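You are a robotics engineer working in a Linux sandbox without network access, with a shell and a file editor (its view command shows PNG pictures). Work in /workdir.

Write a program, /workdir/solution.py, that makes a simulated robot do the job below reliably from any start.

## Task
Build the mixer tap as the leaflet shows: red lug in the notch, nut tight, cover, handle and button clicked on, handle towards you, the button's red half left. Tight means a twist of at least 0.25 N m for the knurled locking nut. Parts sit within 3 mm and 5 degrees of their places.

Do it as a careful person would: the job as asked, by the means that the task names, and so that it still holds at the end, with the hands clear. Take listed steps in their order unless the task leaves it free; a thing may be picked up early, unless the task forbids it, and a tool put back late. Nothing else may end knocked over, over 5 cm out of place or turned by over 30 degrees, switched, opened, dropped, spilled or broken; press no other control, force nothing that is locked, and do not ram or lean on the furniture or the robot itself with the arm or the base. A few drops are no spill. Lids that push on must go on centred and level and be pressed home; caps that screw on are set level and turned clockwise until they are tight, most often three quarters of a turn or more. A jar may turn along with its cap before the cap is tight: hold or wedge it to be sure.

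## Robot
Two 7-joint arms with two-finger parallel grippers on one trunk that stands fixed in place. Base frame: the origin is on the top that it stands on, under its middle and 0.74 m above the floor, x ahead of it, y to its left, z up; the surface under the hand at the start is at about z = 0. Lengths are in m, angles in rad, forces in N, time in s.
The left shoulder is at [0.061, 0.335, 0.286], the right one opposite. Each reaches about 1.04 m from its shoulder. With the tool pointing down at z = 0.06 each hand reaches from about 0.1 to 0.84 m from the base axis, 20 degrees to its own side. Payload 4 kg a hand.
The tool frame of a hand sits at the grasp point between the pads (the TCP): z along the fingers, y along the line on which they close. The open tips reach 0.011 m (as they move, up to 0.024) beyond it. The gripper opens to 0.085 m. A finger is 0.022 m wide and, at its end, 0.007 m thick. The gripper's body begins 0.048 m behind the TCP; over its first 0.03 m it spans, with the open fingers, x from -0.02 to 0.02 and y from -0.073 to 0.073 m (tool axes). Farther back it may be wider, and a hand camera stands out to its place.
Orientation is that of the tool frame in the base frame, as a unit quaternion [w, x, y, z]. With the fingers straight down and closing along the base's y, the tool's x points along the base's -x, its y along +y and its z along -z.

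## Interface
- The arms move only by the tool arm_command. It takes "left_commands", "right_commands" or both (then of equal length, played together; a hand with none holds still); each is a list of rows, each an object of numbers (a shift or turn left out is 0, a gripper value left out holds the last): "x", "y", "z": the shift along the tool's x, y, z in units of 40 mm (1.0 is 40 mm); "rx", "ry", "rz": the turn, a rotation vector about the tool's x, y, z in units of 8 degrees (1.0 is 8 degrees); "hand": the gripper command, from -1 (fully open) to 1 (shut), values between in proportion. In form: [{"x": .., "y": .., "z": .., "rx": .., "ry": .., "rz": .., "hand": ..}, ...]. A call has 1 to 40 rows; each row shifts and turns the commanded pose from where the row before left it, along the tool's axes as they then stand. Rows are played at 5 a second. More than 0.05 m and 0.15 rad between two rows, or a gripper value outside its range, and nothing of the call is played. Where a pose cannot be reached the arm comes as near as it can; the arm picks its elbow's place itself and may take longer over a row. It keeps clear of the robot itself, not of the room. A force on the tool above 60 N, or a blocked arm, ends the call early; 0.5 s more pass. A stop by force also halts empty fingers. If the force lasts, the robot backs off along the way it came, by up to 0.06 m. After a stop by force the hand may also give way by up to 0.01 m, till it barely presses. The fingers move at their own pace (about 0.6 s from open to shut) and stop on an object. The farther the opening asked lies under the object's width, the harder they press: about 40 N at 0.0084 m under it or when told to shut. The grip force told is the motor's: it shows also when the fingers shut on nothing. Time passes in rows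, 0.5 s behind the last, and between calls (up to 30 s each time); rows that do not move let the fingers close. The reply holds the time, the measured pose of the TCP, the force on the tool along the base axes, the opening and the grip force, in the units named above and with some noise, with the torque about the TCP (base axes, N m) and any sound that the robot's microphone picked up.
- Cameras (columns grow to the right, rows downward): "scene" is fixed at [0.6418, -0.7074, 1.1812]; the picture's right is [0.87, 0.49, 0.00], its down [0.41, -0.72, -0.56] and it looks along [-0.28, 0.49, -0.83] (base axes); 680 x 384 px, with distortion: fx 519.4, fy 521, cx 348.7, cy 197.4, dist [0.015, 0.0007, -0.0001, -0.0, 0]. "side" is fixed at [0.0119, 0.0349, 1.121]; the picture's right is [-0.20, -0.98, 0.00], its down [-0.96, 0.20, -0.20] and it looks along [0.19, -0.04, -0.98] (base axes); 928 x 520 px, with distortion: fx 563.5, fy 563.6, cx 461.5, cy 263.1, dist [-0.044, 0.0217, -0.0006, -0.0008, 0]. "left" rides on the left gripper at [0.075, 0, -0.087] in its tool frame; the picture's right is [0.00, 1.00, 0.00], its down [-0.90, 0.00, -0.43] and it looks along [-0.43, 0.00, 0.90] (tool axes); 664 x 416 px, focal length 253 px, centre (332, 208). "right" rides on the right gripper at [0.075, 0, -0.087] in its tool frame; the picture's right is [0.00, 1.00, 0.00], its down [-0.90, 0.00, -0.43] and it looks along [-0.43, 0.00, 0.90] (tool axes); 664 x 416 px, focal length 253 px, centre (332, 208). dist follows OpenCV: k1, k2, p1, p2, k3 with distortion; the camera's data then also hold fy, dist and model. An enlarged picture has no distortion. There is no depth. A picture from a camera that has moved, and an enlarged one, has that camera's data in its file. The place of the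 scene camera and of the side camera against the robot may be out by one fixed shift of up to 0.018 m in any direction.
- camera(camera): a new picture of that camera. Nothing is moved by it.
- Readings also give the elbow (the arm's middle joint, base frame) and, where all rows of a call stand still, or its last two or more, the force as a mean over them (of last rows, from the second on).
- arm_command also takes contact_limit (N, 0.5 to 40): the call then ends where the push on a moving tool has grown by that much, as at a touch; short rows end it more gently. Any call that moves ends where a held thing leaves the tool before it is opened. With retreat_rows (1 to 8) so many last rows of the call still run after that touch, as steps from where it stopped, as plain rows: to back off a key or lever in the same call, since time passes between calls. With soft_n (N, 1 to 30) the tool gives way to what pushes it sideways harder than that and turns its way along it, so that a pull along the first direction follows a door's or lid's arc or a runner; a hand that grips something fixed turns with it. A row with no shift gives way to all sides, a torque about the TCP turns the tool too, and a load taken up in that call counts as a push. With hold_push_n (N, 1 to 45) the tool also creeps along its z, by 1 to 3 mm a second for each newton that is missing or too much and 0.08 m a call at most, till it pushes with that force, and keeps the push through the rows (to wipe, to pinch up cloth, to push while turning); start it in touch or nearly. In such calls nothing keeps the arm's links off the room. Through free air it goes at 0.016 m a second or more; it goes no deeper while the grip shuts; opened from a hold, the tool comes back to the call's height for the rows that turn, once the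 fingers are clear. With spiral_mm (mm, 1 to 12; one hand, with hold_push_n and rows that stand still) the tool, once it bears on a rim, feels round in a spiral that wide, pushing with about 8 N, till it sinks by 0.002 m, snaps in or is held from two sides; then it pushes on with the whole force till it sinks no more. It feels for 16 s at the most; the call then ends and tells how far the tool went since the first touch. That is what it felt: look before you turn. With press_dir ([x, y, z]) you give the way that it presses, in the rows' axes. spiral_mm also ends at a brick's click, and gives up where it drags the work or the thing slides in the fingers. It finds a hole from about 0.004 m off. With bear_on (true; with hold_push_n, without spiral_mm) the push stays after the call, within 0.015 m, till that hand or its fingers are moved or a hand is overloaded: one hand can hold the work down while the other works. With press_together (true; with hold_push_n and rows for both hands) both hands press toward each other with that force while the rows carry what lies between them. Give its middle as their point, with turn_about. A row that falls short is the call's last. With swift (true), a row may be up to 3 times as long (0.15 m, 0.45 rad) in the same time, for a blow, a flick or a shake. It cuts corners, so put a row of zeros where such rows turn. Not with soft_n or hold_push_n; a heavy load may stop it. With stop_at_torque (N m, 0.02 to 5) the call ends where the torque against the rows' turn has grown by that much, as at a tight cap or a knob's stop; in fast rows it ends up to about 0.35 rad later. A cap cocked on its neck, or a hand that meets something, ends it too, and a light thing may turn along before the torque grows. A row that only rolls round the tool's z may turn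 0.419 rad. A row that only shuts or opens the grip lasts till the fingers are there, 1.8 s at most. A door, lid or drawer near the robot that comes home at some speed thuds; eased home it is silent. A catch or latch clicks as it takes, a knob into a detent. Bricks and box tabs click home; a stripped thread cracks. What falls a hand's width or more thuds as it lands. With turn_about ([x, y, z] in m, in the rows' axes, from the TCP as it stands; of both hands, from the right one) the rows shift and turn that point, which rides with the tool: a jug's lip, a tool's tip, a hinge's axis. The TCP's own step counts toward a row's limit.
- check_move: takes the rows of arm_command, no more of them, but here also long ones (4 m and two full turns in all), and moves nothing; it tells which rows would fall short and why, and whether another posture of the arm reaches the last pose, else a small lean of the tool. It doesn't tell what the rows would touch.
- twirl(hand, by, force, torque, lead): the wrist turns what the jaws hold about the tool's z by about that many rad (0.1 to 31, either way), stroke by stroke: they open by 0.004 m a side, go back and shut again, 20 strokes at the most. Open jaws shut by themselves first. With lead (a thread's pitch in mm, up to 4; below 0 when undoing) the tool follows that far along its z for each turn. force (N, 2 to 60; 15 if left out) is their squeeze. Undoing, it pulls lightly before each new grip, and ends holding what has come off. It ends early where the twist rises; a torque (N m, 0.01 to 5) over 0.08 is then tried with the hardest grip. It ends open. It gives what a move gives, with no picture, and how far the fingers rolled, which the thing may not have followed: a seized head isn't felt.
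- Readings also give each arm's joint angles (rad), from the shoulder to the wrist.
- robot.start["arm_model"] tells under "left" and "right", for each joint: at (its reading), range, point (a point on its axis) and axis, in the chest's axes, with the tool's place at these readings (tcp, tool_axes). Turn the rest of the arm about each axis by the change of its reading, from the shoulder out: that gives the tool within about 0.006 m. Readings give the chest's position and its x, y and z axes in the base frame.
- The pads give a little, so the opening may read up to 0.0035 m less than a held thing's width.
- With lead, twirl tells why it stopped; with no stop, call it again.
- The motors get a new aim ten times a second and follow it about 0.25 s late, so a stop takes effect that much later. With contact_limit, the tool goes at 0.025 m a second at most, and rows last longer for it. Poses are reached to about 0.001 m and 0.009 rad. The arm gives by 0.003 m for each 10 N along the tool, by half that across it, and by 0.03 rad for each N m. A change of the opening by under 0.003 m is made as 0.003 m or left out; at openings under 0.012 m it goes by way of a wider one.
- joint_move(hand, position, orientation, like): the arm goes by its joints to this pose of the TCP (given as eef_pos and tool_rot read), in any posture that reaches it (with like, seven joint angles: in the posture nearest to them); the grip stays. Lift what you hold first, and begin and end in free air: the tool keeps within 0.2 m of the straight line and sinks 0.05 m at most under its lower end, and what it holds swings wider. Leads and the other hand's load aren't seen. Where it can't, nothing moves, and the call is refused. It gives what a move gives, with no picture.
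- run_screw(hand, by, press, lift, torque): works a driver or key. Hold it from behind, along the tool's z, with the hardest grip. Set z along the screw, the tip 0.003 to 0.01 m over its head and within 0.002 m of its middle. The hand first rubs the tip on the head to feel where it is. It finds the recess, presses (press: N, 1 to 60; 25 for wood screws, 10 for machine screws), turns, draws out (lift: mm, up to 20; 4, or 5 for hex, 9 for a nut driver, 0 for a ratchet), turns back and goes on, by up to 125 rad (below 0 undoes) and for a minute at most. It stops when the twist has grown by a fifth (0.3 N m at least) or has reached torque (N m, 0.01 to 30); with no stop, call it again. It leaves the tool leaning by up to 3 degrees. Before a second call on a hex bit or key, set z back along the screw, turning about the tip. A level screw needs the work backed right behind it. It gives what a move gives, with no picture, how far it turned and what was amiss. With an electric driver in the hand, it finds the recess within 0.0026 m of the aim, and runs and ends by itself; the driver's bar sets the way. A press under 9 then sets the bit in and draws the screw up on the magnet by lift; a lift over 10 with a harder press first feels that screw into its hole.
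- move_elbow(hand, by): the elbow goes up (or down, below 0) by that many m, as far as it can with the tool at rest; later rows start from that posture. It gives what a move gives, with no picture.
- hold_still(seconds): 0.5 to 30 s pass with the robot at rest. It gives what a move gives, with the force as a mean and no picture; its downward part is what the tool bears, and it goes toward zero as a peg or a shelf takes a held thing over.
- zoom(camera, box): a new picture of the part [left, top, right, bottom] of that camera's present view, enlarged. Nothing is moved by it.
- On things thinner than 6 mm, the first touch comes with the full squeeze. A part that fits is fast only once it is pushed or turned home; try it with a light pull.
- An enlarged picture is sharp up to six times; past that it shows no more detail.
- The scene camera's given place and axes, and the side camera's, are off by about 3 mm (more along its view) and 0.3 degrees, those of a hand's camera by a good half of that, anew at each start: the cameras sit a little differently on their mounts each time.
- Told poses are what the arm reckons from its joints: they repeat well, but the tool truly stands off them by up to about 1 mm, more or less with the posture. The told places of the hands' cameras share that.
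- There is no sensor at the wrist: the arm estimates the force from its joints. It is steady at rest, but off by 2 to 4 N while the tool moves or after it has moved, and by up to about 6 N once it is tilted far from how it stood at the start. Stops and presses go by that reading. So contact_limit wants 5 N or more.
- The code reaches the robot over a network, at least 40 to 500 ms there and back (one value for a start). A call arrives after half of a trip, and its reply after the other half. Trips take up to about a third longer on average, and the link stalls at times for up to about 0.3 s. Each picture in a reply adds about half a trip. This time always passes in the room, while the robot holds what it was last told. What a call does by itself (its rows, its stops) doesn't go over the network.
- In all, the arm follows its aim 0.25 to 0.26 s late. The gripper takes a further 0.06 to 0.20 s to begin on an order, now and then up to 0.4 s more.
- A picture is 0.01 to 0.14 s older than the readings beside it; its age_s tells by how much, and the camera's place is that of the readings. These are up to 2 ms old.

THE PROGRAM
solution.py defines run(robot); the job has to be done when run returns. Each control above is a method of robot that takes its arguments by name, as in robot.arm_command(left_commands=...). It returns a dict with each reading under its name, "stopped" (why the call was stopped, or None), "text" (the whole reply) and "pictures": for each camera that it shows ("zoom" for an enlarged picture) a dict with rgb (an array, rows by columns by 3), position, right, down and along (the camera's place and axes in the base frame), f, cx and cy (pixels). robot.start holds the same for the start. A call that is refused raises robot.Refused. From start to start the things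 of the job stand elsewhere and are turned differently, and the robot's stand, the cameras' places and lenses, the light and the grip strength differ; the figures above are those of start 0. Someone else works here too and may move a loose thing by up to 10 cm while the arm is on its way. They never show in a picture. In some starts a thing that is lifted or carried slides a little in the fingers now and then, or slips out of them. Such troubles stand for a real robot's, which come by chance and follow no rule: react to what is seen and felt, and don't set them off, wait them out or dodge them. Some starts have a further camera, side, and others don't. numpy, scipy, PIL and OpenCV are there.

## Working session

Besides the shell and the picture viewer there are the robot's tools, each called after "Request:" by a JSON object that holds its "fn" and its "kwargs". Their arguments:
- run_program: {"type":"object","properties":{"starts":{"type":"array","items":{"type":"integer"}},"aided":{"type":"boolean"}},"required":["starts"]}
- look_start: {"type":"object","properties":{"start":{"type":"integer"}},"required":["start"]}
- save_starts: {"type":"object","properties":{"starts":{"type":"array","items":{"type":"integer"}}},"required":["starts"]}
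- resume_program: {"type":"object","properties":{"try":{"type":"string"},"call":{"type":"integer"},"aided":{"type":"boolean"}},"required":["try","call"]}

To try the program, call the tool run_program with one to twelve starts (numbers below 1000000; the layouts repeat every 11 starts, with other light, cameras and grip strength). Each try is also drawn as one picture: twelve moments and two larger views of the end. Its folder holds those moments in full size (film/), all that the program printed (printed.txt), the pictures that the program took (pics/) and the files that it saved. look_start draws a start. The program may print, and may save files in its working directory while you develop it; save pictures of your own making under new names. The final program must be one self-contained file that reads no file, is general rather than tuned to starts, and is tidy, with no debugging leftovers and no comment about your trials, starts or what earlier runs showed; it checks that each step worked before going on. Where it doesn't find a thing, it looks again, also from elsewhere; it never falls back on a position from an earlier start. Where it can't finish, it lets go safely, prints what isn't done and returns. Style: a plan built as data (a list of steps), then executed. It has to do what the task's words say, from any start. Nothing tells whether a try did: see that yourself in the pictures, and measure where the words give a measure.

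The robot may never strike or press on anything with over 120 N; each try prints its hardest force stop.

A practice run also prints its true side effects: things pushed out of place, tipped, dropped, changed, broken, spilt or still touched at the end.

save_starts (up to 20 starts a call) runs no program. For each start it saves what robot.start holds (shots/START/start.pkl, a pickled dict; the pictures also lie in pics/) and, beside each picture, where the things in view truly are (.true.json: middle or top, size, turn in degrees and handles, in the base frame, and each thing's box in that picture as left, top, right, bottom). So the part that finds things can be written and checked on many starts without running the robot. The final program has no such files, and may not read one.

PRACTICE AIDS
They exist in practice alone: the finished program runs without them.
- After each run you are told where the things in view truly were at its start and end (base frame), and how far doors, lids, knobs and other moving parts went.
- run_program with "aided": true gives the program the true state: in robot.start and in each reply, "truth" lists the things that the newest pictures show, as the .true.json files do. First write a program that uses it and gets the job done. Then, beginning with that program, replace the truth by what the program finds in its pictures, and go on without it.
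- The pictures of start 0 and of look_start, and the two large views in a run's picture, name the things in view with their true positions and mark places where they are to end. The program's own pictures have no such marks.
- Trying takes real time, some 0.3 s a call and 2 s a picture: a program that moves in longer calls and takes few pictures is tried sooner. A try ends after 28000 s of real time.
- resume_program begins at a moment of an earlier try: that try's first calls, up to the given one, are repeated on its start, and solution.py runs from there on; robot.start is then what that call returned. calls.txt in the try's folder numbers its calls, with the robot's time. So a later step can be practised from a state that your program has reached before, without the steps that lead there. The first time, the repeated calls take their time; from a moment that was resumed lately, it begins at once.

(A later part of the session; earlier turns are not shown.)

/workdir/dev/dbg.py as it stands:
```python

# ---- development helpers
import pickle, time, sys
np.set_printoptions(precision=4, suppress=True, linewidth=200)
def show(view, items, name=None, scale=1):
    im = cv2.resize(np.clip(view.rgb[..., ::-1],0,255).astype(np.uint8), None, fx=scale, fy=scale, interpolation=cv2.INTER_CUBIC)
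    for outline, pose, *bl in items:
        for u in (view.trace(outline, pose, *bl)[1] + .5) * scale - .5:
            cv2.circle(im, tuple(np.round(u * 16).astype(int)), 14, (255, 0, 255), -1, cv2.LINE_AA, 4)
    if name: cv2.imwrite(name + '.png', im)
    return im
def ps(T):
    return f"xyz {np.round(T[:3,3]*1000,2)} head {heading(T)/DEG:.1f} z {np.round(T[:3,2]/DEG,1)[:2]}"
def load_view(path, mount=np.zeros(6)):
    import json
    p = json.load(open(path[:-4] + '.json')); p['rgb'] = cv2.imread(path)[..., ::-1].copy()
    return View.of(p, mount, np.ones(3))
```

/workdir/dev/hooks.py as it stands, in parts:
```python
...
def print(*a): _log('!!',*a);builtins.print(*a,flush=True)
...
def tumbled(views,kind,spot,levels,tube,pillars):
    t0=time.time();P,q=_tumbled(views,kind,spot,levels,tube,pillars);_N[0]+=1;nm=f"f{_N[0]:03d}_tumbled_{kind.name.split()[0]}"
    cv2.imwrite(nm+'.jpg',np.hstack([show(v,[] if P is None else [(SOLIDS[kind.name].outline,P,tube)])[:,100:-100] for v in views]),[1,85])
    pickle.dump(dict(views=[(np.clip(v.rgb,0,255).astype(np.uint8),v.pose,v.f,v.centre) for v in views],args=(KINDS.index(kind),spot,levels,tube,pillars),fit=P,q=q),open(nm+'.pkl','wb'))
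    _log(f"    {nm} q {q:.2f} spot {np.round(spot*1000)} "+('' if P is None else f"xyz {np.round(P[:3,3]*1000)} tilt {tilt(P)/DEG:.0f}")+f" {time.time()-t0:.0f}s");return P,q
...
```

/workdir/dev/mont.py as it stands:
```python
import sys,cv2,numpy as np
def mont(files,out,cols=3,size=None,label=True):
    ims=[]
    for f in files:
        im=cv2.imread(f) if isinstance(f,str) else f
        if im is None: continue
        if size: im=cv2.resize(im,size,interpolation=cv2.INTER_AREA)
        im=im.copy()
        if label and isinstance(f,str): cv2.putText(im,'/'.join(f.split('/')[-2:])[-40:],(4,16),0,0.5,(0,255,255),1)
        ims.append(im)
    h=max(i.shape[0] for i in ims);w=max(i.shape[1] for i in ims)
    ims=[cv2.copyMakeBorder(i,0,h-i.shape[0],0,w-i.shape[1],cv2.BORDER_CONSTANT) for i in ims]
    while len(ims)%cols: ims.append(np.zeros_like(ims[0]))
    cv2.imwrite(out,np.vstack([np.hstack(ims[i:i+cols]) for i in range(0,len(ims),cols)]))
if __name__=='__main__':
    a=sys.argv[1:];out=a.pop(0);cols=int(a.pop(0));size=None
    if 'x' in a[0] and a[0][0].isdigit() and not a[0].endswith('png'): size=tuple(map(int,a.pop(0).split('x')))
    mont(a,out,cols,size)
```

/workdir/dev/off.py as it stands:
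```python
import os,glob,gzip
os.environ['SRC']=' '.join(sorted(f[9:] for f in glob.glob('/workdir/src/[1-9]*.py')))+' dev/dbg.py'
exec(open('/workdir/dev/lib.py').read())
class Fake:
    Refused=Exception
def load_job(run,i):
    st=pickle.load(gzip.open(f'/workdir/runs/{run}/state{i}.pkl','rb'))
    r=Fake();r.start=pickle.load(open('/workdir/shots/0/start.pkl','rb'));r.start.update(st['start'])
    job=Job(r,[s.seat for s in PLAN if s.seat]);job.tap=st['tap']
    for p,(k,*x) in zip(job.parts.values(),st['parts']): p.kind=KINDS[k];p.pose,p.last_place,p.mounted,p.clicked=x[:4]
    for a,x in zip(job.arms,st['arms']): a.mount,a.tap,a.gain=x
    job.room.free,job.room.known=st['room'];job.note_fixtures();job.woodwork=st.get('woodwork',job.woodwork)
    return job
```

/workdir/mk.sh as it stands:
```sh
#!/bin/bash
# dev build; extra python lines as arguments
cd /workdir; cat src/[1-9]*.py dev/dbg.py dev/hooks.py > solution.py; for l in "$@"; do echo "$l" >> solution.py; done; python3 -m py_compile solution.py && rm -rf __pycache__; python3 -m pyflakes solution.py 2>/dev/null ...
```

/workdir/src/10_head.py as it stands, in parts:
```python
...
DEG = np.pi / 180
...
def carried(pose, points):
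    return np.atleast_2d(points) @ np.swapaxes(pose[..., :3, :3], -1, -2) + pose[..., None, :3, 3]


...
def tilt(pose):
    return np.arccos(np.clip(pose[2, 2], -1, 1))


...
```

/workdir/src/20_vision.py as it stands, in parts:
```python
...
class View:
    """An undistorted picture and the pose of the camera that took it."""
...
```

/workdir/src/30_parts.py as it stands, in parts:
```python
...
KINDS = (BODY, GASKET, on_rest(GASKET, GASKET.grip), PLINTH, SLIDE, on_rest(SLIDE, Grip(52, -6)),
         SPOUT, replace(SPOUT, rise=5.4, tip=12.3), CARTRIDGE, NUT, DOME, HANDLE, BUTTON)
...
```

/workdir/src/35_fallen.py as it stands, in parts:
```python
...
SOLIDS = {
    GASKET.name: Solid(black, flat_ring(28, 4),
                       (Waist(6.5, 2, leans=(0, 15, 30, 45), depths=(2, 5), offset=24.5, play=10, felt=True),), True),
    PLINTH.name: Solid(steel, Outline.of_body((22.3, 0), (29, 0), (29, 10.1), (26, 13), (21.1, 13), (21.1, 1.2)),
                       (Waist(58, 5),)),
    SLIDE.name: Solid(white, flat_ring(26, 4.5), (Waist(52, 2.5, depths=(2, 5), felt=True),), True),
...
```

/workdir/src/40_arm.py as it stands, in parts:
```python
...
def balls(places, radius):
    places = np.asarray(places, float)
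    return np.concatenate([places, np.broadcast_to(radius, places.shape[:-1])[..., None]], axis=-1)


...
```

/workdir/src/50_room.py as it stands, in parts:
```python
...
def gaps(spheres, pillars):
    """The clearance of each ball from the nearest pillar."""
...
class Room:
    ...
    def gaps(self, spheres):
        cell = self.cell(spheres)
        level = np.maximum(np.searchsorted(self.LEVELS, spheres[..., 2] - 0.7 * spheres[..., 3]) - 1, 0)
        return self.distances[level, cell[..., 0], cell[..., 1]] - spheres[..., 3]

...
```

```bash
cd /workdir && for s in 59 62 65 66; do echo "--- $s"; awk '/=== 14/{f=1} f' runs/059_start$s/log.txt | grep -v "^   #.*arm_c[0-9]* \[" | grep "swivel\|inspect\|twisted\|!!" | cut -c1-150; done; python3 dev/mont.py my/m.png 3 $(ls runs/059_start59/f*swivelled*.jpg | tail -3) $(ls runs/059_start62/f*swivelled*.jpg | tail -3)
```

```text
--- 59
  take left cost 0.10 yaw -90 lean 0 swivel 0.00
    f078_swivelled_spout q 0.53 xyz [204.06 -51.14  51.86] head 179.0 z [0. 0.] | d [-0.6  0.6 -0. ] 1.0deg
  inspect spout -0.0 mm -1.0 deg
  take left cost 2.39 yaw -1 lean 0 swivel 0.00
  -- twisted by dev
  take left cost 0.10 yaw -90 lean 0 swivel 0.00
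    f079_swivelled_spout q 0.65 xyz [205.22 -51.7   51.86] head 168.5 z [0. 0.] | d [ 0.6  0.  -0. ] 11.5deg
  inspect spout -0.0 mm -11.5 deg
  take left cost 1.88 yaw -12 lean 0 swivel 0.00
  take left cost 0.11 yaw -90 lean 0 swivel 0.00
    f080_swivelled_spout q 0.50 xyz [204.06 -51.15  51.86] head -179.5 z [0. 0.] | d [-0.6  0.6  0. ] 0.5deg
  inspect spout 0.0 mm 0.5 deg
!! The tap is built.
--- 62
  take left cost 0.05 yaw 45 lean 0 swivel 0.00
    f066_swivelled_spout q 0.74 xyz [178.83 103.71  51.65] head 134.6 z [0. 0.] | d [-0.4  0.4  0. ] 0.5deg
  inspect spout 0.0 mm -0.5 deg
  take right cost 2.94 yaw -45 lean 0 swivel -0.00
  -- twisted by dev
  take right cost 0.10 yaw 45 lean 0 swivel -0.00
    f067_swivelled_spout q 0.58 xyz [179.44 102.14  51.34] head 143.1 z [0. 0.] | d [-0.4  0.4  0. ] 8.0deg
  inspect spout 0.0 mm 8.0 deg
  take right cost 2.06 yaw -37 lean 0 swivel -0.00
  take right cost 0.11 yaw 45 lean 0 swivel -0.00
    f068_swivelled_spout q 0.64 xyz [178.98 101.8   51.34] head 136.1 z [0. 0.] | d [-0.8  0.   0. ] 1.0deg
  inspect spout 0.0 mm 1.0 deg
!! The tap is built.
--- 65
  take right cost 0.20 yaw 90 lean 0 swivel -0.00
    f070_swivelled_spout q 0.91 xyz [255.35 199.57  51.23] head 178.8 z [0. 0.] | d [ 0. -0. -0.] 1.0deg
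  inspect spout -0.0 mm -1.0 deg
  take right cost 2.08 yaw -1 lean 0 swivel -0.00
  -- twisted by dev
  take right cost 0.21 yaw 90 lean 0 swivel -0.00
    f071_swivelled_spout q 0.91 xyz [255.35 199.57  51.23] head 166.3 z [0. 0.] | d [ 0.  0. -0.] 13.5deg
  inspect spout -0.0 mm -13.5 deg
  take right cost 2.58 yaw -14 lean 0 swivel -0.00
  take right cost 0.20 yaw 90 lean 0 swivel -0.00
    f072_swivelled_spout q 0.89 xyz [254.82 199.57  51.23] head 178.8 z [0. 0.] | d [-0.5  0.  -0. ] 1.0deg
  inspect spout -0.0 mm -1.0 deg
!! The tap is built.
--- 66
  take left cost 0.08 yaw -90 lean 0 swivel 0.00
    f072_swivelled_spout q 0.71 xyz [253.7  -98.91  51.32] head -179.0 z [0. 0.] | d [-0.6  0.6  0. ] 1.0deg
  inspect spout 0.0 mm 1.0 deg
  take left cost 1.87 yaw -179 lean 0 swivel 0.00
  -- twisted by dev
  take left cost 0.07 yaw -90 lean 0 swivel 0.00
    f073_swivelled_spout q 0.60 xyz [253.8  -99.47  51.32] head -169.5 z [0. 0.] | d [-0.5  0.   0. ] 10.5deg
  inspect spout 0.0 mm 10.5 deg
  take left cost 1.84 yaw -170 lean 0 swivel 0.00
  take left cost 0.07 yaw -90 lean 0 swivel 0.00
    f074_swivelled_spout q 0.68 xyz [ 254.94 -100.03   51.32] head -179.0 z [0. 0.] | d [ 0.6 -0.6  0. ] 1.0deg
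  inspect spout 0.0 mm 1.0 deg
!! The tap is built.
```

View /workdir/my/m.png

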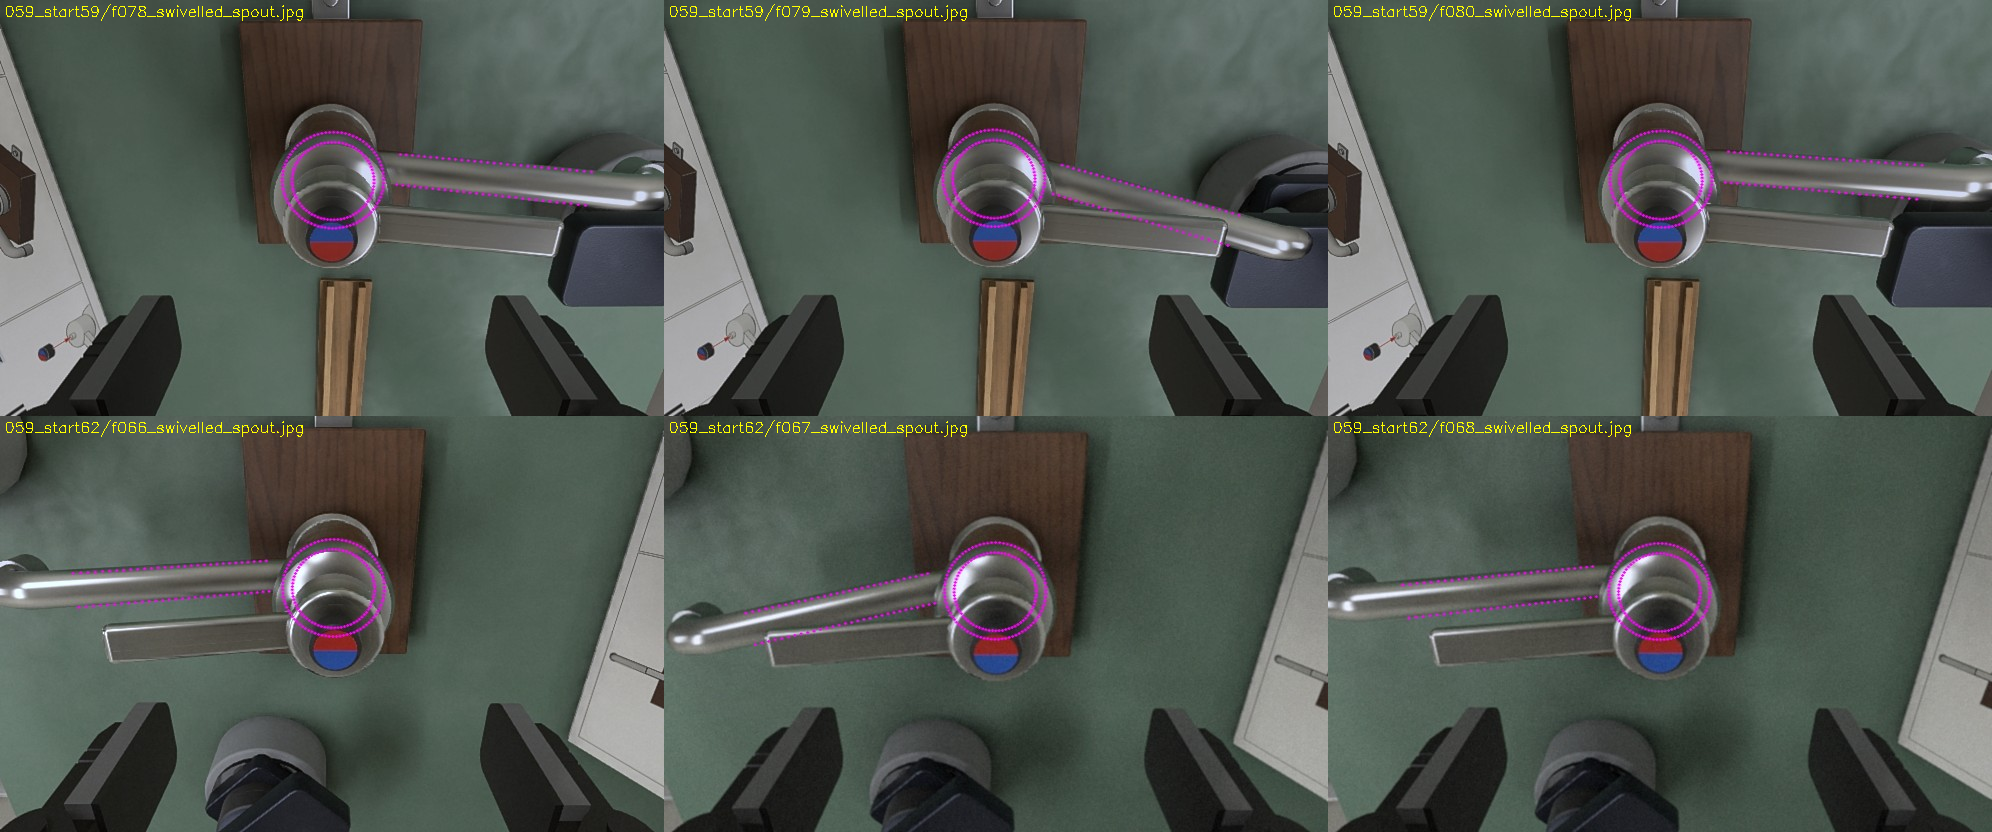

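```bash
cd /workdir && cat dev/fumble.py && cat > dev/g4.py <<'E'
exec(open('/workdir/dev/off.py').read())
for f in sorted(glob.glob('/workdir/runs/05[2-8]*/f*tumbled*.pkl'),reverse=True):
    try:
        d=pickle.load(open(f,'rb'))
        if not 0.2<d['q']<0.56 or len(d['args'])!=5: continue
        k=KINDS[d['args'][0]];vs=[View(r.astype(np.float32),*x) for r,*x in d['views']];t0=time.time()
        P,q=tumbled(vs,k,*d['args'][1:])
        c=carried(P,SOLIDS[k.name].corners)
        print(f[14:-4],round(d['q'],2),'->',round(q,2),np.round(P[:3,3]*1000),round(tilt(P)/DEG),'low',round(c[:,2].min()*1000),'gap',round(gaps(balls(c,0),d['args'][4]).min()*1000),f"{time.time()-t0:.1f}s",flush=True)
    except Exception as e: print(f,'ERR',e,flush=True)
E
(OMP_NUM_THREADS=1 nohup nice python3 dev/g4.py > my/g4.txt 2>&1 &) ; ./mk.sh "$(cat dev/fumble.py)"
```

```text
import random
random.seed(START*7+1);_play=Arm.play;_LEFT={}
CHANCE=0.5
def _fplay(self,rows,**o):
    job=_JOB[0];load=job.load
    if not(self.loaded and load and 'x' in rows[0]) or o: return _play(self,rows,**o)
    key=load.part.seat
    if key not in _LEFT: _LEFT[key]=random.randint(1,34) if random.random()<CHANCE else 10**9
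    _LEFT[key]-=len(rows)
    if _LEFT[key]>0: return _play(self,rows,**o)
    k=max(0,len(rows)-1+_LEFT[key]);_LEFT[key]=10**9;rows=[dict(r) for r in rows[:k+3]]
    rows[k]['hand']=float(1-2*(load.grip.width+8)*MM/FULL_OPENING);self.loaded=False
    _play(self,rows);self.aim=self.pose;_play(self,[{'hand':float(np.clip(1-2*(load.grip.width*MM-SQUEEZE)/FULL_OPENING,-1,1))}]);self.loaded=True
    print('FUMBLE',load.part.name,np.round((load.pose-job.tap)[:3,3]*1000),'w',self.opening)
    if self.opening<max(load.grip.width*MM-SQUEEZE,0)+1.5*MM: raise Dropped('fumbled')
    raise Setback('fumbled, still held')
Arm.play=_fplay
```

Request:
{"fn": "run_program", "kwargs": {"starts": [2,7,10,14]}}

```text
start 2: the program ran to its end; ended at 2408 s after 1105 calls; force stops 0; side effects: none; picture: runs/060_start2/film.png
truly, at the start (base frame, m): base gasket middle [0.238, 0.341, 0.016], turned -94.0 degrees; plinth ring middle [0.321, 0.293, 0.007], turned -143.0 degrees; slide ring middle [0.231, 0.255, 0.016], turned -94.0 degrees; swivel spout middle [0.105, -0.189, 0.025], turned -103.0 degrees; slide ring middle [0.225, 0.17, 0.016], turned -94.0 degrees; valve cartridge middle [0.136, -0.012, 0.036], turned -70.0 degrees; knurled locking nut middle [0.013, 0.151, 0.008], turned -5.0 degrees; dome cover middle [0.329, -0.289, 0.012], turned 167.0 degrees; tap handle middle [0.337, -0.177, 0.017], turned 97.0 degrees; hot and cold button middle [0.4, -0.307, 0.006], turned 163.0 degrees; mixer tap leaflet middle [0.518, 0.094, 0.133], turned -85.0 degrees; tap carton middle [0.63, 0.47, 0.035], turned -86.0 degrees; ring rest middle [0.231, 0.255, 0.007], turned -94.0 degrees
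truly, at the end (base frame, m): base gasket middle [0.254, 0.0, 0.032], turned -56.0 degrees; plinth ring middle [0.255, 0.0, 0.041], turned -113.0 degrees; slide ring middle [0.255, 0.0, 0.049], turned -69.0 degrees; swivel spout middle [0.177, -0.001, 0.087], turned -90.0 degrees; slide ring middle [0.255, -0.001, 0.105], turned -88.0 degrees; valve cartridge middle [0.253, 0.0, 0.116], turned -91.0 degrees; knurled locking nut middle [0.255, 0.0, 0.115], turned -74.0 degrees; dome cover middle [0.255, 0.0, 0.12], turned -146.0 degrees; tap handle middle [0.22, 0.0, 0.153], turned -91.0 degrees; hot and cold button middle [0.255, 0.0, 0.164], turned -90.0 degrees; mixer tap leaflet middle [0.518, 0.094, 0.133], turned -85.0 degrees; ring rest middle [0.231, 0.255, 0.007], turned -94.0 degrees; prop block middle [0.225, -0.323, 0.017], turned -90.0 degrees
FUMBLE plinth ring [ 66. 292.  34.] w 0.0464
plinth ring on the gasket: fumbled
FUMBLE slide ring [ -6.  67. 135.] w 0.0404
lower slide ring on: fumbled
FUMBLE cartridge [-126.   20.  113.] w 0.0
room made for the spout: fumbled
cartridge in, its red lug in the notch: the part slipped out of the fingers
cartridge in, its red lug in the notch: the part slipped out of the fingers
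FUMBLE nut [ -1.  -1. 169.] w 0.0372
nut tight: fumbled
nut tight: the nut isn't to be seen on the tap
FUMBLE dome cover [ -0.   1. 151.] w 0.0452
dome cover clicked on: fumbled
FUMBLE handle [  29. -108.  141.] w 0.0284
handle clicked on, towards the robot: fumbled
FUMBLE button [  58. -124.  132.] w 0.0076
button clicked on, red half left: fumbled
button clicked on, red half left: the button isn't in the fingers
button clicked on, red half left: the button isn't in the fingers
button clicked on, red half left: the button isn't in the fingers
The tap is built.

start 7: the program ran to its end; ended at 1757 s after 852 calls; force stops 0; side effects: none; picture: runs/060_start7/film.png
truly, at the start (base frame, m): base gasket middle [0.404, 0.308, 0.016], turned -118.0 degrees; plinth ring middle [0.132, 0.243, 0.007], turned 76.0 degrees; slide ring middle [0.364, 0.232, 0.016], turned -118.0 degrees; swivel spout middle [-0.072, 0.119, 0.025], turned -33.0 degrees; slide ring middle [0.324, 0.156, 0.016], turned -118.0 degrees; valve cartridge middle [0.446, 0.14, 0.036], turned 169.0 degrees; knurled locking nut middle [0.329, 0.354, 0.008], turned -90.0 degrees; dome cover middle [0.071, -0.191, 0.012], turned -142.0 degrees; tap handle middle [0.238, -0.029, 0.017], turned 165.0 degrees; hot and cold button middle [0.098, -0.09, 0.006], turned 118.0 degrees; mixer tap leaflet middle [0.424, -0.089, 0.133], turned -136.0 degrees; ring rest middle [0.364, 0.232, 0.007], turned -118.0 degrees
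truly, at the end (base frame, m): base gasket middle [0.181, 0.103, 0.032], turned -50.0 degrees; plinth ring middle [0.18, 0.103, 0.041], turned -89.0 degrees; slide ring middle [0.18, 0.103, 0.105], turned -161.0 degrees; swivel spout middle [0.126, 0.158, 0.086], turned -135.0 degrees; slide ring middle [0.181, 0.103, 0.05], turned -88.0 degrees; valve cartridge middle [0.179, 0.104, 0.116], turned -135.0 degrees; knurled locking nut middle [0.18, 0.102, 0.115], turned -170.0 degrees; dome cover middle [0.18, 0.102, 0.12], turned 150.0 degrees; tap handle middle [0.157, 0.127, 0.153], turned -136.0 degrees; hot and cold button middle [0.18, 0.103, 0.164], turned -135.0 degrees; ring rest middle [0.366, 0.232, 0.007], turned -119.0 degrees; mixer tap leaflet middle [0.424, -0.089, 0.133], turned -136.0 degrees; hose carton middle [0.12, -0.502, 0.025], turned -140.0 degrees; prop block middle [-0.069, -0.105, 0.017], turned -135.0 degrees
FUMBLE gasket [ 44.  41. 174.] w 0.0
gasket on the body: fumbled
FUMBLE plinth ring [-17.  46. 135.] w 0.0461
plinth ring on the gasket: fumbled
FUMBLE slide ring [ -0.  -0. 135.] w 0.0403
upper slide ring on: fumbled
upper slide ring on: the slide ring isn't to be seen on the tap
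upper slide ring on: the slide ring isn't in the fingers
FUMBLE cartridge [248.  33.  85.] w 0.0
cartridge in, its red lug in the notch: fumbled
FUMBLE dome cover [-102. -274.   84.] w 0.0461
dome cover clicked on: fumbled
FUMBLE button [-39. -89. 161.] w 0.0077
button clicked on, red half left: fumbled
The tap is built.

start 10: the program ran to its end; ended at 1353 s after 683 calls; force stops 0; side effects: none; picture: runs/060_start10/film.png
truly, at the start (base frame, m): base gasket middle [0.255, 0.562, 0.016], turned -58.0 degrees; plinth ring middle [0.407, 0.288, 0.007], turned 74.0 degrees; slide ring middle [0.3, 0.489, 0.016], turned -58.0 degrees; swivel spout middle [0.195, 0.16, 0.036], turned 25.0 degrees; slide ring middle [0.344, 0.416, 0.016], turned -58.0 degrees; valve cartridge middle [0.073, 0.448, 0.036], turned -72.0 degrees; knurled locking nut middle [0.051, 0.224, 0.008], turned 114.0 degrees; dome cover middle [0.289, 0.01, 0.012], turned 171.0 degrees; tap handle middle [0.391, 0.168, 0.017], turned 129.0 degrees; hot and cold button middle [0.419, 0.073, 0.006], turned -150.0 degrees; mixer tap leaflet middle [0.566, 0.234, 0.133], turned -91.0 degrees; prop block middle [0.225, -0.123, 0.017], turned -90.0 degrees; ring rest middle [0.3, 0.489, 0.007], turned -58.0 degrees; tap carton middle [0.63, 0.67, 0.035], turned -86.0 degrees
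truly, at the end (base frame, m): base gasket middle [0.254, 0.2, 0.032], turned -170.0 degrees; plinth ring middle [0.255, 0.2, 0.041], turned 96.0 degrees; slide ring middle [0.254, 0.2, 0.105], turned 148.0 degrees; swivel spout middle [0.177, 0.2, 0.086], turned -90.0 degrees; slide ring middle [0.255, 0.2, 0.05], turned -43.0 degrees; valve cartridge middle [0.253, 0.2, 0.116], turned -90.0 degrees; knurled locking nut middle [0.255, 0.2, 0.115], turned 61.0 degrees; dome cover middle [0.255, 0.2, 0.12], turned -129.0 degrees; tap handle middle [0.22, 0.2, 0.153], turned -92.0 degrees; hot and cold button middle [0.254, 0.2, 0.164], turned -90.0 degrees; mixer tap leaflet middle [0.566, 0.234, 0.133], turned -91.0 degrees; ring rest middle [0.293, 0.487, 0.007], turned -61.0 degrees; prop block middle [0.225, -0.123, 0.017], turned -90.0 degrees
FUMBLE gasket [ -2. 362.  34.] w 0.0
gasket on the body: fumbled
FUMBLE plinth ring [102.  59. 117.] w 0.0461
plinth ring on the gasket: fumbled
room made for the spout: the part slipped out of the fingers
FUMBLE spout [-49.  16. 135.] w 0.04
spout on: fumbled
The tap is built.

start 14: the program ran to its end; ended at 1475 s after 648 calls; force stops 0; side effects: none; picture: runs/060_start14/film.png
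truly, at the start (base frame, m): base gasket middle [0.139, 0.23, 0.016], turned -74.0 degrees; plinth ring middle [0.397, 0.176, 0.007], turned -11.0 degrees; slide ring middle [0.163, 0.148, 0.016], turned -74.0 degrees; swivel spout middle [0.17, -0.101, 0.036], turned 37.0 degrees; slide ring middle [0.187, 0.065, 0.016], turned -74.0 degrees; valve cartridge middle [0.366, -0.124, 0.036], turned 90.0 degrees; knurled locking nut middle [0.433, 0.277, 0.008], turned 148.0 degrees; dome cover middle [0.415, -0.37, 0.012], turned -163.0 degrees; tap handle middle [0.293, -0.286, 0.017], turned -90.0 degrees; hot and cold button middle [0.393, -0.281, 0.006], turned 3.0 degrees; mixer tap leaflet middle [0.572, -0.181, 0.133], turned -91.0 degrees; tap carton middle [0.63, 0.37, 0.035], turned -86.0 degrees; ring rest middle [0.163, 0.148, 0.007], turned -74.0 degrees
truly, at the end (base frame, m): base gasket middle [0.254, -0.1, 0.032], turned -5.0 degrees; plinth ring middle [0.255, -0.1, 0.041], turned -38.0 degrees; slide ring middle [0.255, -0.099, 0.105], turned -111.0 degrees; swivel spout middle [0.177, -0.099, 0.086], turned -90.0 degrees; slide ring middle [0.255, -0.1, 0.049], turned -109.0 degrees; valve cartridge middle [0.254, -0.1, 0.116], turned -90.0 degrees; knurled locking nut middle [0.255, -0.1, 0.115], turned 69.0 degrees; dome cover middle [0.255, -0.1, 0.12], turned -118.0 degrees; tap handle middle [0.221, -0.101, 0.153], turned -89.0 degrees; hot and cold button middle [0.255, -0.1, 0.164], turned -90.0 degrees; prop block middle [0.225, -0.423, 0.017], turned -90.0 degrees; mixer tap leaflet middle [0.572, -0.181, 0.133], turned -91.0 degrees; ring rest middle [0.163, 0.147, 0.007], turned -73.0 degrees
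FUMBLE gasket [-54. 153.  98.] w 0.0
gasket on the body: fumbled
FUMBLE slide ring [-50. 119. 112.] w 0.0403
lower slide ring on: fumbled
FUMBLE handle [ 29. -73. 163.] w 0.0285
handle clicked on, towards the robot: fumbled
The tap is built.
```

```bash
cd /workdir && awk '/=== 13/{f=1} f' runs/060_start2/log.txt | grep "tumbled\|!!\|examine\|supported\|odd spots\|lying" | cut -c1-150; echo; awk '/=== 7/{f=1} /=== 8/{f=0} f' runs/060_start7/log.txt | grep "tumbled\|!!\|examine\|supported\|odd spots\|lying" | cut -c1-150; echo; cat my/g4.txt
```

```text
    f123_lying_button q 1.02 xyz [ 400.19 -307.57   -0.02] head -17.1 z [-0. -0.] | d [ 0.6 -1.3 -0. ] 0.5deg
!! FUMBLE button [  58. -124.  132.] w 0.0076
!! button clicked on, red half left: fumbled
  odd spots [[322.0, -124.0], [222.0, -73.0]]
    f125_tumbled_button q 0.74 spot [ 322. -124.    0.] xyz [ 323. -123.   12.] tilt 179 25s
  supported True
    f126_lying_button q 0.02 xyz [ 322.76 -122.5     0.1 ] head 77.2 z [-0. -0.] | d [0.2 0.4 0.1] 168.2deg
    f127_lying_button q 0.01 xyz [ 327.87 -123.82   -0.  ] head 173.2 z [-0.  0.] | d [ 5.3 -0.9 -0. ] 95.8deg
    f128_lying_button q 0.00 xyz [ 322.38 -123.31    0.06] head -90.4 z [-0.  0.] | d [-0.2 -0.4  0.1] 0.7deg
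  examine found askew
!! button clicked on, red half left: the button isn't in the fingers
  odd spots [[317.0, -108.0], [226.0, -70.0]]
    f129_tumbled_button q 0.72 spot [ 317. -108.    0.] xyz [ 317. -107.   12.] tilt 180 23s
  supported True
    f130_lying_button q 0.00 xyz [ 317.   -106.5     0.05] head 70.3 z [-0. -0.] | d [-0.1  0.5  0.1] 104.7deg
    f131_lying_button q 0.00 xyz [ 322.34 -108.23   -0.01] head 159.8 z [-0.  0.] | d [ 5.3 -1.2 -0. ] 15.2deg
    f132_lying_button q 0.00 xyz [ 317.09 -107.35    0.02] head -100.8 z [-0.  0.] | d [ 0.  -0.3  0. ] 84.2deg
  examine found askew
!! button clicked on, red half left: the button isn't in the fingers
  odd spots [[309.0, -51.0], [257.0, -160.0]]
    f133_tumbled_button q 0.39 spot [309. -51.   0.] xyz [312. -43.  45.] tilt 102 22s
    f134_tumbled_button q 0.17 spot [ 257. -160.    0.] xyz [ 245. -137.   41.] tilt 55 25s
  odd spots [[315.0, -100.0], [487.0, -458.0]]
    f135_tumbled_button q 0.59 spot [ 315. -100.    0.] xyz [ 317. -101.   12.] tilt 179 26s
  supported True
    f136_lying_button q 0.01 xyz [ 321.5  -100.72   -0.02] head -173.1 z [ 0. -0.] | d [ 4.7  0.3 -0. ] 53.2deg
    f137_lying_button q 0.01 xyz [ 316.43 -101.11    0.06] head -117.0 z [-0.  0.] | d [-0.4 -0.1  0.1] 2.9deg
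    f138_lying_button q 0.01 xyz [ 317.01 -101.31    0.05] head -6.3 z [-0. -0.] | d [ 0.2 -0.3  0.1] 113.6deg
  examine found askew
!! button clicked on, red half left: the button isn't in the fingers
  odd spots [[225.0, -72.0], [300.0, -89.0]]
    f139_tumbled_button q 0.33 spot [225. -72.   0.] xyz [210. -80.  18.] tilt 70 36s
    f140_tumbled_button q 0.74 spot [300. -89.   0.] xyz [303. -90.  12.] tilt 180 33s
  supported True
    f141_lying_button q 0.00 xyz [303.42 -89.35   0.04] head 78.8 z [-0. -0.] | d [-0.1  0.3  0. ] 95.5deg
    f142_lying_button q 0.00 xyz [303.56 -89.61   0.08] head 170.9 z [0. 0.] | d [0.1 0.  0.1] 3.3deg
    f143_lying_button q 0.00 xyz [303.43 -89.88   0.03] head -108.0 z [-0.  0.] | d [-0.1 -0.3  0. ] 77.8deg
  examine found askew
  odd spots [[229.0, -72.0], [312.0, -9.0]]
    f144_tumbled_button q 0.35 spot [229. -72.   0.] xyz [199. -65.  23.] tilt 94 26s
    f145_tumbled_button q 0.32 spot [312.  -9.   0.] xyz [308. -24.  42.] tilt 88 25s
  odd spots [[433.0, -243.0], [530.0, -621.0]]
    f146_tumbled_button q 0.58 spot [ 433. -243.    0.] xyz [ 433. -237.   10.] tilt 90 27s
  supported True
    f147_lying_button q 0.06 xyz [ 435.24 -241.08    0.01] head 163.5 z [0. 0.] | d [ 2.6 -3.8  0. ] 126.1deg
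    f148_lying_button q 0.00 xyz [ 434.05 -242.79   -0.02] head -116.2 z [0. 0.] | d [ 1.4 -5.5 -0. ] 153.6deg
    f149_lying_button q 0.00 xyz [ 436.68 -242.34   -0.02] head -13.8 z [ 0. -0.] | d [ 4. -5. -0.] 51.2deg
  examine found askew
  odd spots [[359.0, 33.0], [370.0, -357.0]]
    f150_tumbled_button q 0.91 spot [ 372. -356.    0.] xyz [ 372. -357.    0.] tilt 0 27s
  supported True
    f151_lying_button q 1.02 xyz [ 371.96 -356.84    0.  ] head -57.1 z [ 0. -0.] | d [ 0.2 -0.2  0. ] 152.8deg
    f152_lying_button q 1.02 xyz [ 371.86 -356.41   -0.05] head -57.5 z [0. 0.] | d [ 0.1  0.2 -0. ] 152.5deg
    f153_lying_button q 0.97 xyz [ 371.54 -356.62   -0.01] head -56.6 z [-0.  0.] | d [-0.2  0.  -0. ] 153.3deg
  examine found 
    f154_lying_button q 1.04 xyz [ 372.04 -356.16   -0.03] head -57.3 z [0. 0.] | d [0.2 0.3 0. ] 0.2deg
!! The tap is built.

    f062_lying_slide q 0.00 xyz [365.61 229.61  -0.11] head 60.0 z [-0. -0.] | d [-0.9 -3.4 -0.1] 0.0deg
    f063_lying_slide q 0.83 xyz [365.76 232.16  13.73] head 60.0 z [-0. -0.] | d [-0.8 -0.8 -0.3] 0.0deg
!! FUMBLE slide ring [ -0.  -0. 135.] w 0.0403
!! upper slide ring on: fumbled
!! upper slide ring on: the slide ring isn't to be seen on the tap
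  odd spots [[386.0, 10.0], [320.0, -50.0]]
    f068_tumbled_slide q 0.52 spot [386.  10.   0.] xyz [370.  -1.  24.] tilt 67 33s
  supported True
    f069_lying_slide q 0.01 xyz [367.7    1.46   0.  ] head -43.8 z [-0. -0.] | d [-2.7  2.4  0. ] 0.0deg
    f070_lying_slide q 0.01 xyz [365.03  -1.03   0.01] head -43.9 z [-0.  0.] | d [-5.3 -0.1  0. ] 0.0deg
    f071_lying_slide q 0.01 xyz [367.22   0.65  -0.02] head -43.8 z [ 0. -0.] | d [-3.2  1.6 -0. ] 0.0deg
    f072_lying_slide q 0.00 xyz [367.47   2.08  13.99] head -88.8 z [-0. -0.] | d [-2.9  3.  -0. ] 45.0deg
    f073_lying_slide q 0.00 xyz [369.88   3.25  13.99] head -4.8 z [ 0. -0.] | d [-0.5  4.2 -0. ] 39.0deg
    f074_lying_slide q 0.00 xyz [369.29   1.64  14.01] head 16.2 z [-0.  0.] | d [-1.1  2.6  0. ] 60.0deg
  examine found askew
!! upper slide ring on: the slide ring isn't in the fingers
  odd spots [[373.0, -20.0], [410.0, 29.0]]
    f075_tumbled_slide q 0.81 spot [324. 326.   0.] xyz [325. 323.   9.] tilt 21 30s
  supported True
    f076_lying_slide q 0.20 xyz [321.04 322.75   0.03] head -125.4 z [ 0. -0.] | d [-4.1 -0.3  0. ] 0.0deg
    f077_lying_slide q 0.09 xyz [322.48 320.76   0.06] head -125.4 z [0. 0.] | d [-2.6 -2.3  0.1] 0.0deg
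    f078_lying_slide q 0.32 xyz [324.99 320.56   0.05] head -125.4 z [-0. -0.] | d [-0.1 -2.5  0.1] 0.0deg
    f079_lying_slide q 0.00 xyz [327.01 319.82  14.17] head 162.6 z [ 0. -0.] | d [ 1.9 -3.2  0.2] 72.0deg
    f080_lying_slide q 0.00 xyz [325.93 321.86  13.95] head -164.4 z [-0. -0.] | d [ 0.8 -1.2 -0. ] 39.0deg
    f081_lying_slide q 0.00 xyz [324.63 321.36  13.74] head -32.4 z [ 0. -0.] | d [-0.5 -1.7 -0.3] 93.0deg
  examine found askew
  odd spots [[272.0, 268.0], [381.0, 7.0]]
    f082_tumbled_slide q 0.74 spot [267. 265.   0.] xyz [267. 264.   0.] tilt 1 40s
  supported True
    f083_lying_slide q 0.78 xyz [267.61 264.03  -0.19] head 30.1 z [-0. -0.] | d [ 0.3  0.1 -0.2] 0.0deg
    f084_lying_slide q 0.75 xyz [267.13 264.15  -0.07] head 30.1 z [0. 0.] | d [-0.2  0.2 -0.1] 0.0deg
    f085_lying_slide q 0.76 xyz [267.18 263.81   0.16] head 30.0 z [-0. -0.] | d [-0.1 -0.2  0.2] 0.0deg
    f086_lying_slide q 0.00 xyz [270.3  262.24  13.82] head -164.9 z [-0.  0.] | d [ 3.  -1.7 -0.2] 165.0deg
    f087_lying_slide q 0.00 xyz [267.86 267.54  13.77] head -117.0 z [-0. -0.] | d [ 0.6  3.6 -0.2] 147.0deg
    f088_lying_slide q 0.00 xyz [263.98 263.08  13.77] head -26.9 z [ 0. -0.] | d [-3.3 -0.9 -0.2] 57.0deg
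  examine found 
    f089_lying_slide q 0.88 xyz [267.15 263.76  -0.25] head 30.1 z [-0. -0.] | d [-0.5 -0.3 -0.1] 0.0deg
    f090_lying_slide q 0.00 xyz [263.44 265.89  13.45] head -41.9 z [ 0. -0.] | d [-4.2  1.9 -0.4] 72.0deg

058_start74/f026_tumbled_gasket 0.28 -> 0.3 [311. -74.  42.] 95 low 14 gap 35 36.8s
058_start74/f025_tumbled_gasket 0.23 -> 0.23 [185. -79.  30.] 70 low 4 gap 30 37.7s
058_start71/f076_tumbled_handle 0.21 -> 0.22 [337.   0.  47.] 62 low 8 gap 26 120.0s
058_start71/f075_tumbled_handle 0.25 -> 0.25 [311.  55.  25.] 92 low 5 gap 38 116.5s
058_start69/f069_tumbled_handle 0.24 -> 0.27 [ 291. -154.   22.] 80 low 2 gap 22 123.9s
058_start69/f067_tumbled_handle 0.29 -> 0.29 [ 494. -240.   20.] 90 low 0 gap 71 105.8s
058_start69/f066_tumbled_handle 0.28 -> 0.31 [ 334. -130.   57.] 149 low 12 gap 31 66.8s
058_start69/f065_tumbled_handle 0.23 -> 0.26 [222. -92.  52.] 69 low 34 gap -9 84.1s
058_start69/f061_tumbled_handle 0.24 -> 0.29 [267. 538.  60.] 98 low 38 gap 588 107.7s
058_start69/f059_tumbled_handle 0.22 -> 0.22 [ 164. -199.   63.] 140 low 31 gap 35 115.5s
058_start69/f058_tumbled_handle 0.22 -> 0.22 [220. -64.  39.] 113 low 13 gap -6 102.1s
058_start69/f056_tumbled_handle 0.26 -> 0.29 [ 207. -159.   56.] 105 low 13 gap 3 56.5s
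058_start69/f055_tumbled_handle 0.34 -> 0.6 [ 303. -385.   20.] 89 low 0 gap 105 65.8s
056_start2/f086_tumbled_nut 0.33 -> 0.72 [ 13. 151.   0.] 0 low 0 gap 151 54.6s
056_start2/f085_tumbled_nut 0.37 -> 0.7 [ 13. 151.   0.] 0 low 0 gap 151 39.8s
056_start2/f084_tumbled_nut 0.29 -> 0.65 [ 13. 151.   0.] 1 low 0 gap 152 25.8s
056_start10/f071_tumbled_spout 0.26 -> 0.26 [287. 235.  86.] 127 low 35 gap 7 45.8s
056_start10/f070_tumbled_spout 0.35 -> 0.44 [468. 222.  26.] 89 low 0 gap 32 45.3s
056_start10/f069_tumbled_spout 0.31 -> 0.52 [ 37. 227.  26.] 90 low 0 gap 67 43.3s
056_start10/f068_tumbled_spout 0.27 -> 0.28 [ 54. 106.  33.] 79 low 8 gap 2 43.8s
056_start10/f065_tumbled_spout 0.21 -> 0.21 [188. 191.  72.] 107 low 32 gap 31 40.2s
056_start10/f063_tumbled_spout 0.38 -> 0.48 [ 37. 227.  26.] 89 low 0 gap 66 36.6s
056_start10/f062_tumbled_spout 0.23 -> 0.29 [ 75. 117.  72.] 82 low 46 gap 34 37.4s
056_start10/f061_tumbled_spout 0.23 -> 0.26 [ 46. 148.  42.] 83 low 16 gap 13 39.5s
056_start10/f060_tumbled_spout 0.2 -> 0.3 [ 1. 28. 56.] 134 low 2 gap 69 43.3s
056_start10/f059_tumbled_spout 0.27 -> 0.27 [ 66. 105.  26.] 83 low 0 gap -7 45.8s
056_start10/f052_tumbled_spout 0.48 -> 0.5 [ 37. 227.  26.] 90 low 0 gap 66 51.4s
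055_start9/f059_tumbled_spout 0.53 -> 0.53 [ 209. -254.   27.] 91 low 0 gap 57 52.7s
055_start9/f020_tumbled_gasket 0.25 -> 0.27 [ 257. -103.  134.] 58 low 111 gap -3 18.2s
055_start9/f019_tumbled_gasket 0.23 -> 0.29 [ 208. -143.   49.] 79 low 21 gap 6 17.7s
055_start9/f018_tumbled_gasket 0.27 -> 0.29 [202. -76.  36.] 76 low 9 gap 28 19.8s
055_start8/f077_tumbled_plinth 0.29 -> 0.29 [200. -55.  52.] 88 low 23 gap 27 22.9s
055_start8/f076_tumbled_plinth 0.26 -> 0.41 [ 505. -136.   31.] 95 low 1 gap 132 23.0s
055_start8/f075_tumbled_plinth 0.32 -> 0.41 [475. -24.  36.] 85 low 7 gap 172 22.3s
055_start8/f074_tumbled_plinth 0.25 -> 0.28 [ 77. 581.  36.] 90 low 7 gap 402 21.0s
055_start8/f073_tumbled_plinth 0.25 -> 0.27 [327. 575.  60.] 90 low 31 gap 388 21.7s
055_start8/f072_tumbled_plinth 0.36 -> 0.41 [-43. 219.  51.] 73 low 23 gap 236 20.0s
055_start8/f071_tumbled_plinth 0.34 -> 0.35 [409. 535.  44.] 88 low 15 gap 398 21.3s
055_start8/f070_tumbled_plinth 0.34 -> 0.34 [268. 536.  40.] 88 low 11 gap 365 21.8s
055_start8/f069_tumbled_plinth 0.3 -> 0.32 [468. 101.  37.] 102 low 7 gap 146 22.1s
055_start8/f068_tumbled_plinth 0.31 -> 0.31 [-52. -49.  73.] 86 low 44 gap 127 21.1s
055_start8/f067_tumbled_plinth 0.25 -> 0.25 [-61. 163.  46.] 87 low 17 gap 225 21.1s
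055_start8/f066_tumbled_plinth 0.39 -> 0.39 [115. 533.  45.] 85 low 16 gap 369 21.8s
```

```bash
cd /workdir && awk '/=== 13/{f=1} f' runs/060_start2/log.txt | awk '/f125_/{g=1} /f144_/{g=0} g' | grep -v "f1[0-9]*_lying" | cut -c1-190 | grep -A12 "examine found" | head -80; python3 dev/mont.py my/m.png 1 runs/060_start2/f125_*.jpg runs/060_start7/f068_*.jpg
```

```text
  examine found askew
   #823 t1670 r arm_c8  p[ 321.7 -123.8  289.4] F[2.4 2.1 0.9] w85.2 
   #825 t1676 r joint0  p[ 361.6 -195.6  289.6] F[-2.   3.   5.4] w85.2 
  take right cost 17.50 yaw 122 lean 70 swivel -0.45
   #827 t1677 r arm_c1 [0.15] p[ 361.6 -195.5  289.5] F[-2.   3.   5.4] w36.4 
   #828 t1680 r arm_c7  p[ 361.7 -195.2   45.5] F[-2.6  0.4  5.3] w36.4 
   #829 t1680 r arm_c2  p[ 350.8 -174.7   36.7] F[0.3 1.6 4.7] w36.4 
   #830 t1686 r arm_c24 {'contact_limit': 6} p[ 334.7 -144.1   20.7] F[-1.3  1.4  5.8] w36.4 stopped in row 22 (right hand): TOUCH
   #831 t1687 r arm_c1 [0.81] p[ 334.9 -144.7   20.7] F[-0.6  1.6  7.6] w8.8 
!! button clicked on, red half left: the button isn't in the fingers
   #832 t1688 r arm_c1 [0.15] p[ 334.9 -144.8   21. ] F[-0.7  1.5  6.4] w36.0 
   #834 t1697 l joint0  p[ 323.3 -122.9  359.3] F[-1.4  0.3 -2.9] w84.8 
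  take left cost 0.20 yaw -21 lean 0 swivel 0.00
--
  examine found askew
   #854 t1749 l arm_c8  p[ 317.5 -107.1  289.7] F[-1.7 -0.6 -4.4] w84.8 
   #855 t1753 l joint0  p[190.7 220.7 369.9] F[ 1.2  0.3 -2.9] w84.8 
   #857 t1756 r joint0  p[ 310.3 -188.8  289.7] F[-1.3  0.2  3.5] w36.0 
  take right cost 18.67 yaw 85 lean 70 swivel -0.90
   #859 t1758 r arm_c1 [0.15] p[ 310.3 -188.9  289.5] F[-1.3  0.2  3.6] w36.0 
   #860 t1760 r arm_c8  p[ 310.1 -189.3   45. ] F[-1.6  1.5  3. ] w36.0 
   #861 t1761 r arm_c2  p[ 312.  -165.8   36.2] F[-0.7  0.8  3.4] w36.0 
   #862 t1766 r arm_c24 {'contact_limit': 6} p[ 314.4 -133.6   21. ] F[-2.4  1.5  5.9] w36.0 stopped in row 21 (right hand): TOUCH
   #863 t1766 r arm_c1 [0.81] p[ 315.  -134.3   21.4] F[-2.1  2.8  6.8] w8.0 
!! button clicked on, red half left: the button isn't in the fingers
   #864 t1768 r arm_c1 [0.15] p[ 315.  -134.4   21.3] F[-1.8 -0.1  5.3] w36.0 
   #866 t1773 l joint0  p[ 318.1 -107.   359.8] F[ 0.4  0.4 -2.3] w84.8 
--
  examine found askew
   #918 t1937 r arm_c6  p[315.5 -99.8 290.5] F[-0.5  1.7  0.8] w85.2 
   #920 t1941 r joint0  p[ 358.6 -172.4  290. ] F[-0.7  1.2  6.5] w85.2 
  take right cost 17.39 yaw 117 lean 70 swivel -0.45
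   #922 t1942 r arm_c1 [0.15] p[ 358.5 -172.4  289.9] F[-0.8  1.2  6.5] w35.6 
   #923 t1944 r arm_c7  p[ 358.7 -172.    44.4] F[-2.4  0.6  5. ] w35.6 
   #924 t1945 r arm_c2  p[ 347.1 -152.1   36.2] F[-1.3 -0.1  5.4] w35.6 
   #925 t1950 r arm_c24 {'contact_limit': 6} p[ 330.3 -123.9   21. ] F[-3.   1.9  5.9] w35.6 stopped in row 21 (right hand): TOUCH
   #926 t1952 r arm_c1 [0.81] p[ 330.5 -124.1   21.3] F[-2.6  0.9  7.8] w7.2 
!! button clicked on, red half left: the button isn't in the fingers
   #927 t1953 r arm_c1 [0.15] p[ 330.4 -124.1   21.2] F[-3.   0.8  9. ] w36.4 
   #929 t1956 l joint0  p[ 316.6 -101.3  359.7] F[-2.   0.7 -2.1] w84.8 
  take left cost 0.05 yaw -18 lean 0 swivel 0.00
--
  examine found askew
   #959 t2068 l arm_c4  p[299.3 -89.5 290.1] F[ 0.  -0.1 -3.4] w84.8 
   #960 t2071 l joint0  p[190.2 221.3 370. ] F[-0.4 -0.7 -4.6] w84.8 
   #962 t2077 r joint0  p[ 316.6 -170.8  290. ] F[-3.7  0.8  4.7] w36.4 
  take right cost 17.90 yaw 98 lean 70 swivel -0.90
   #964 t2078 r arm_c1 [0.15] p[ 316.6 -170.7  289.9] F[-3.7  0.7  4.7] w36.4 
   #965 t2080 r arm_c7  p[ 316.2 -171.4   45.6] F[-1.7  2.5  5.1] w36.4 
   #966 t2081 r arm_c2  p[ 312.6 -147.3   36.7] F[-1.4  1.1  5.5] w36.4 
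   #967 t2086 r arm_c24 {'contact_limit': 6} p[ 307.7 -113.    20.9] F[-0.6  2.6  4.3] w36.4 stopped in row 22 (right hand): TOUCH
   #968 t2087 r arm_c1 [0.81] p[ 307.2 -113.9   20.4] F[0.  1.  6.7] w18.0 
   #969 t2089 r arm_c5  p[ 307.1 -113.4   54.9] F[-3.   2.5  2.8] w18.0 
  set down at tilt 63 from 180
   #971 t2095 r arm_c21  p[ 411.8 -224.2  141.2] F[ 4.4  1.  -0.4] w18.0 
```

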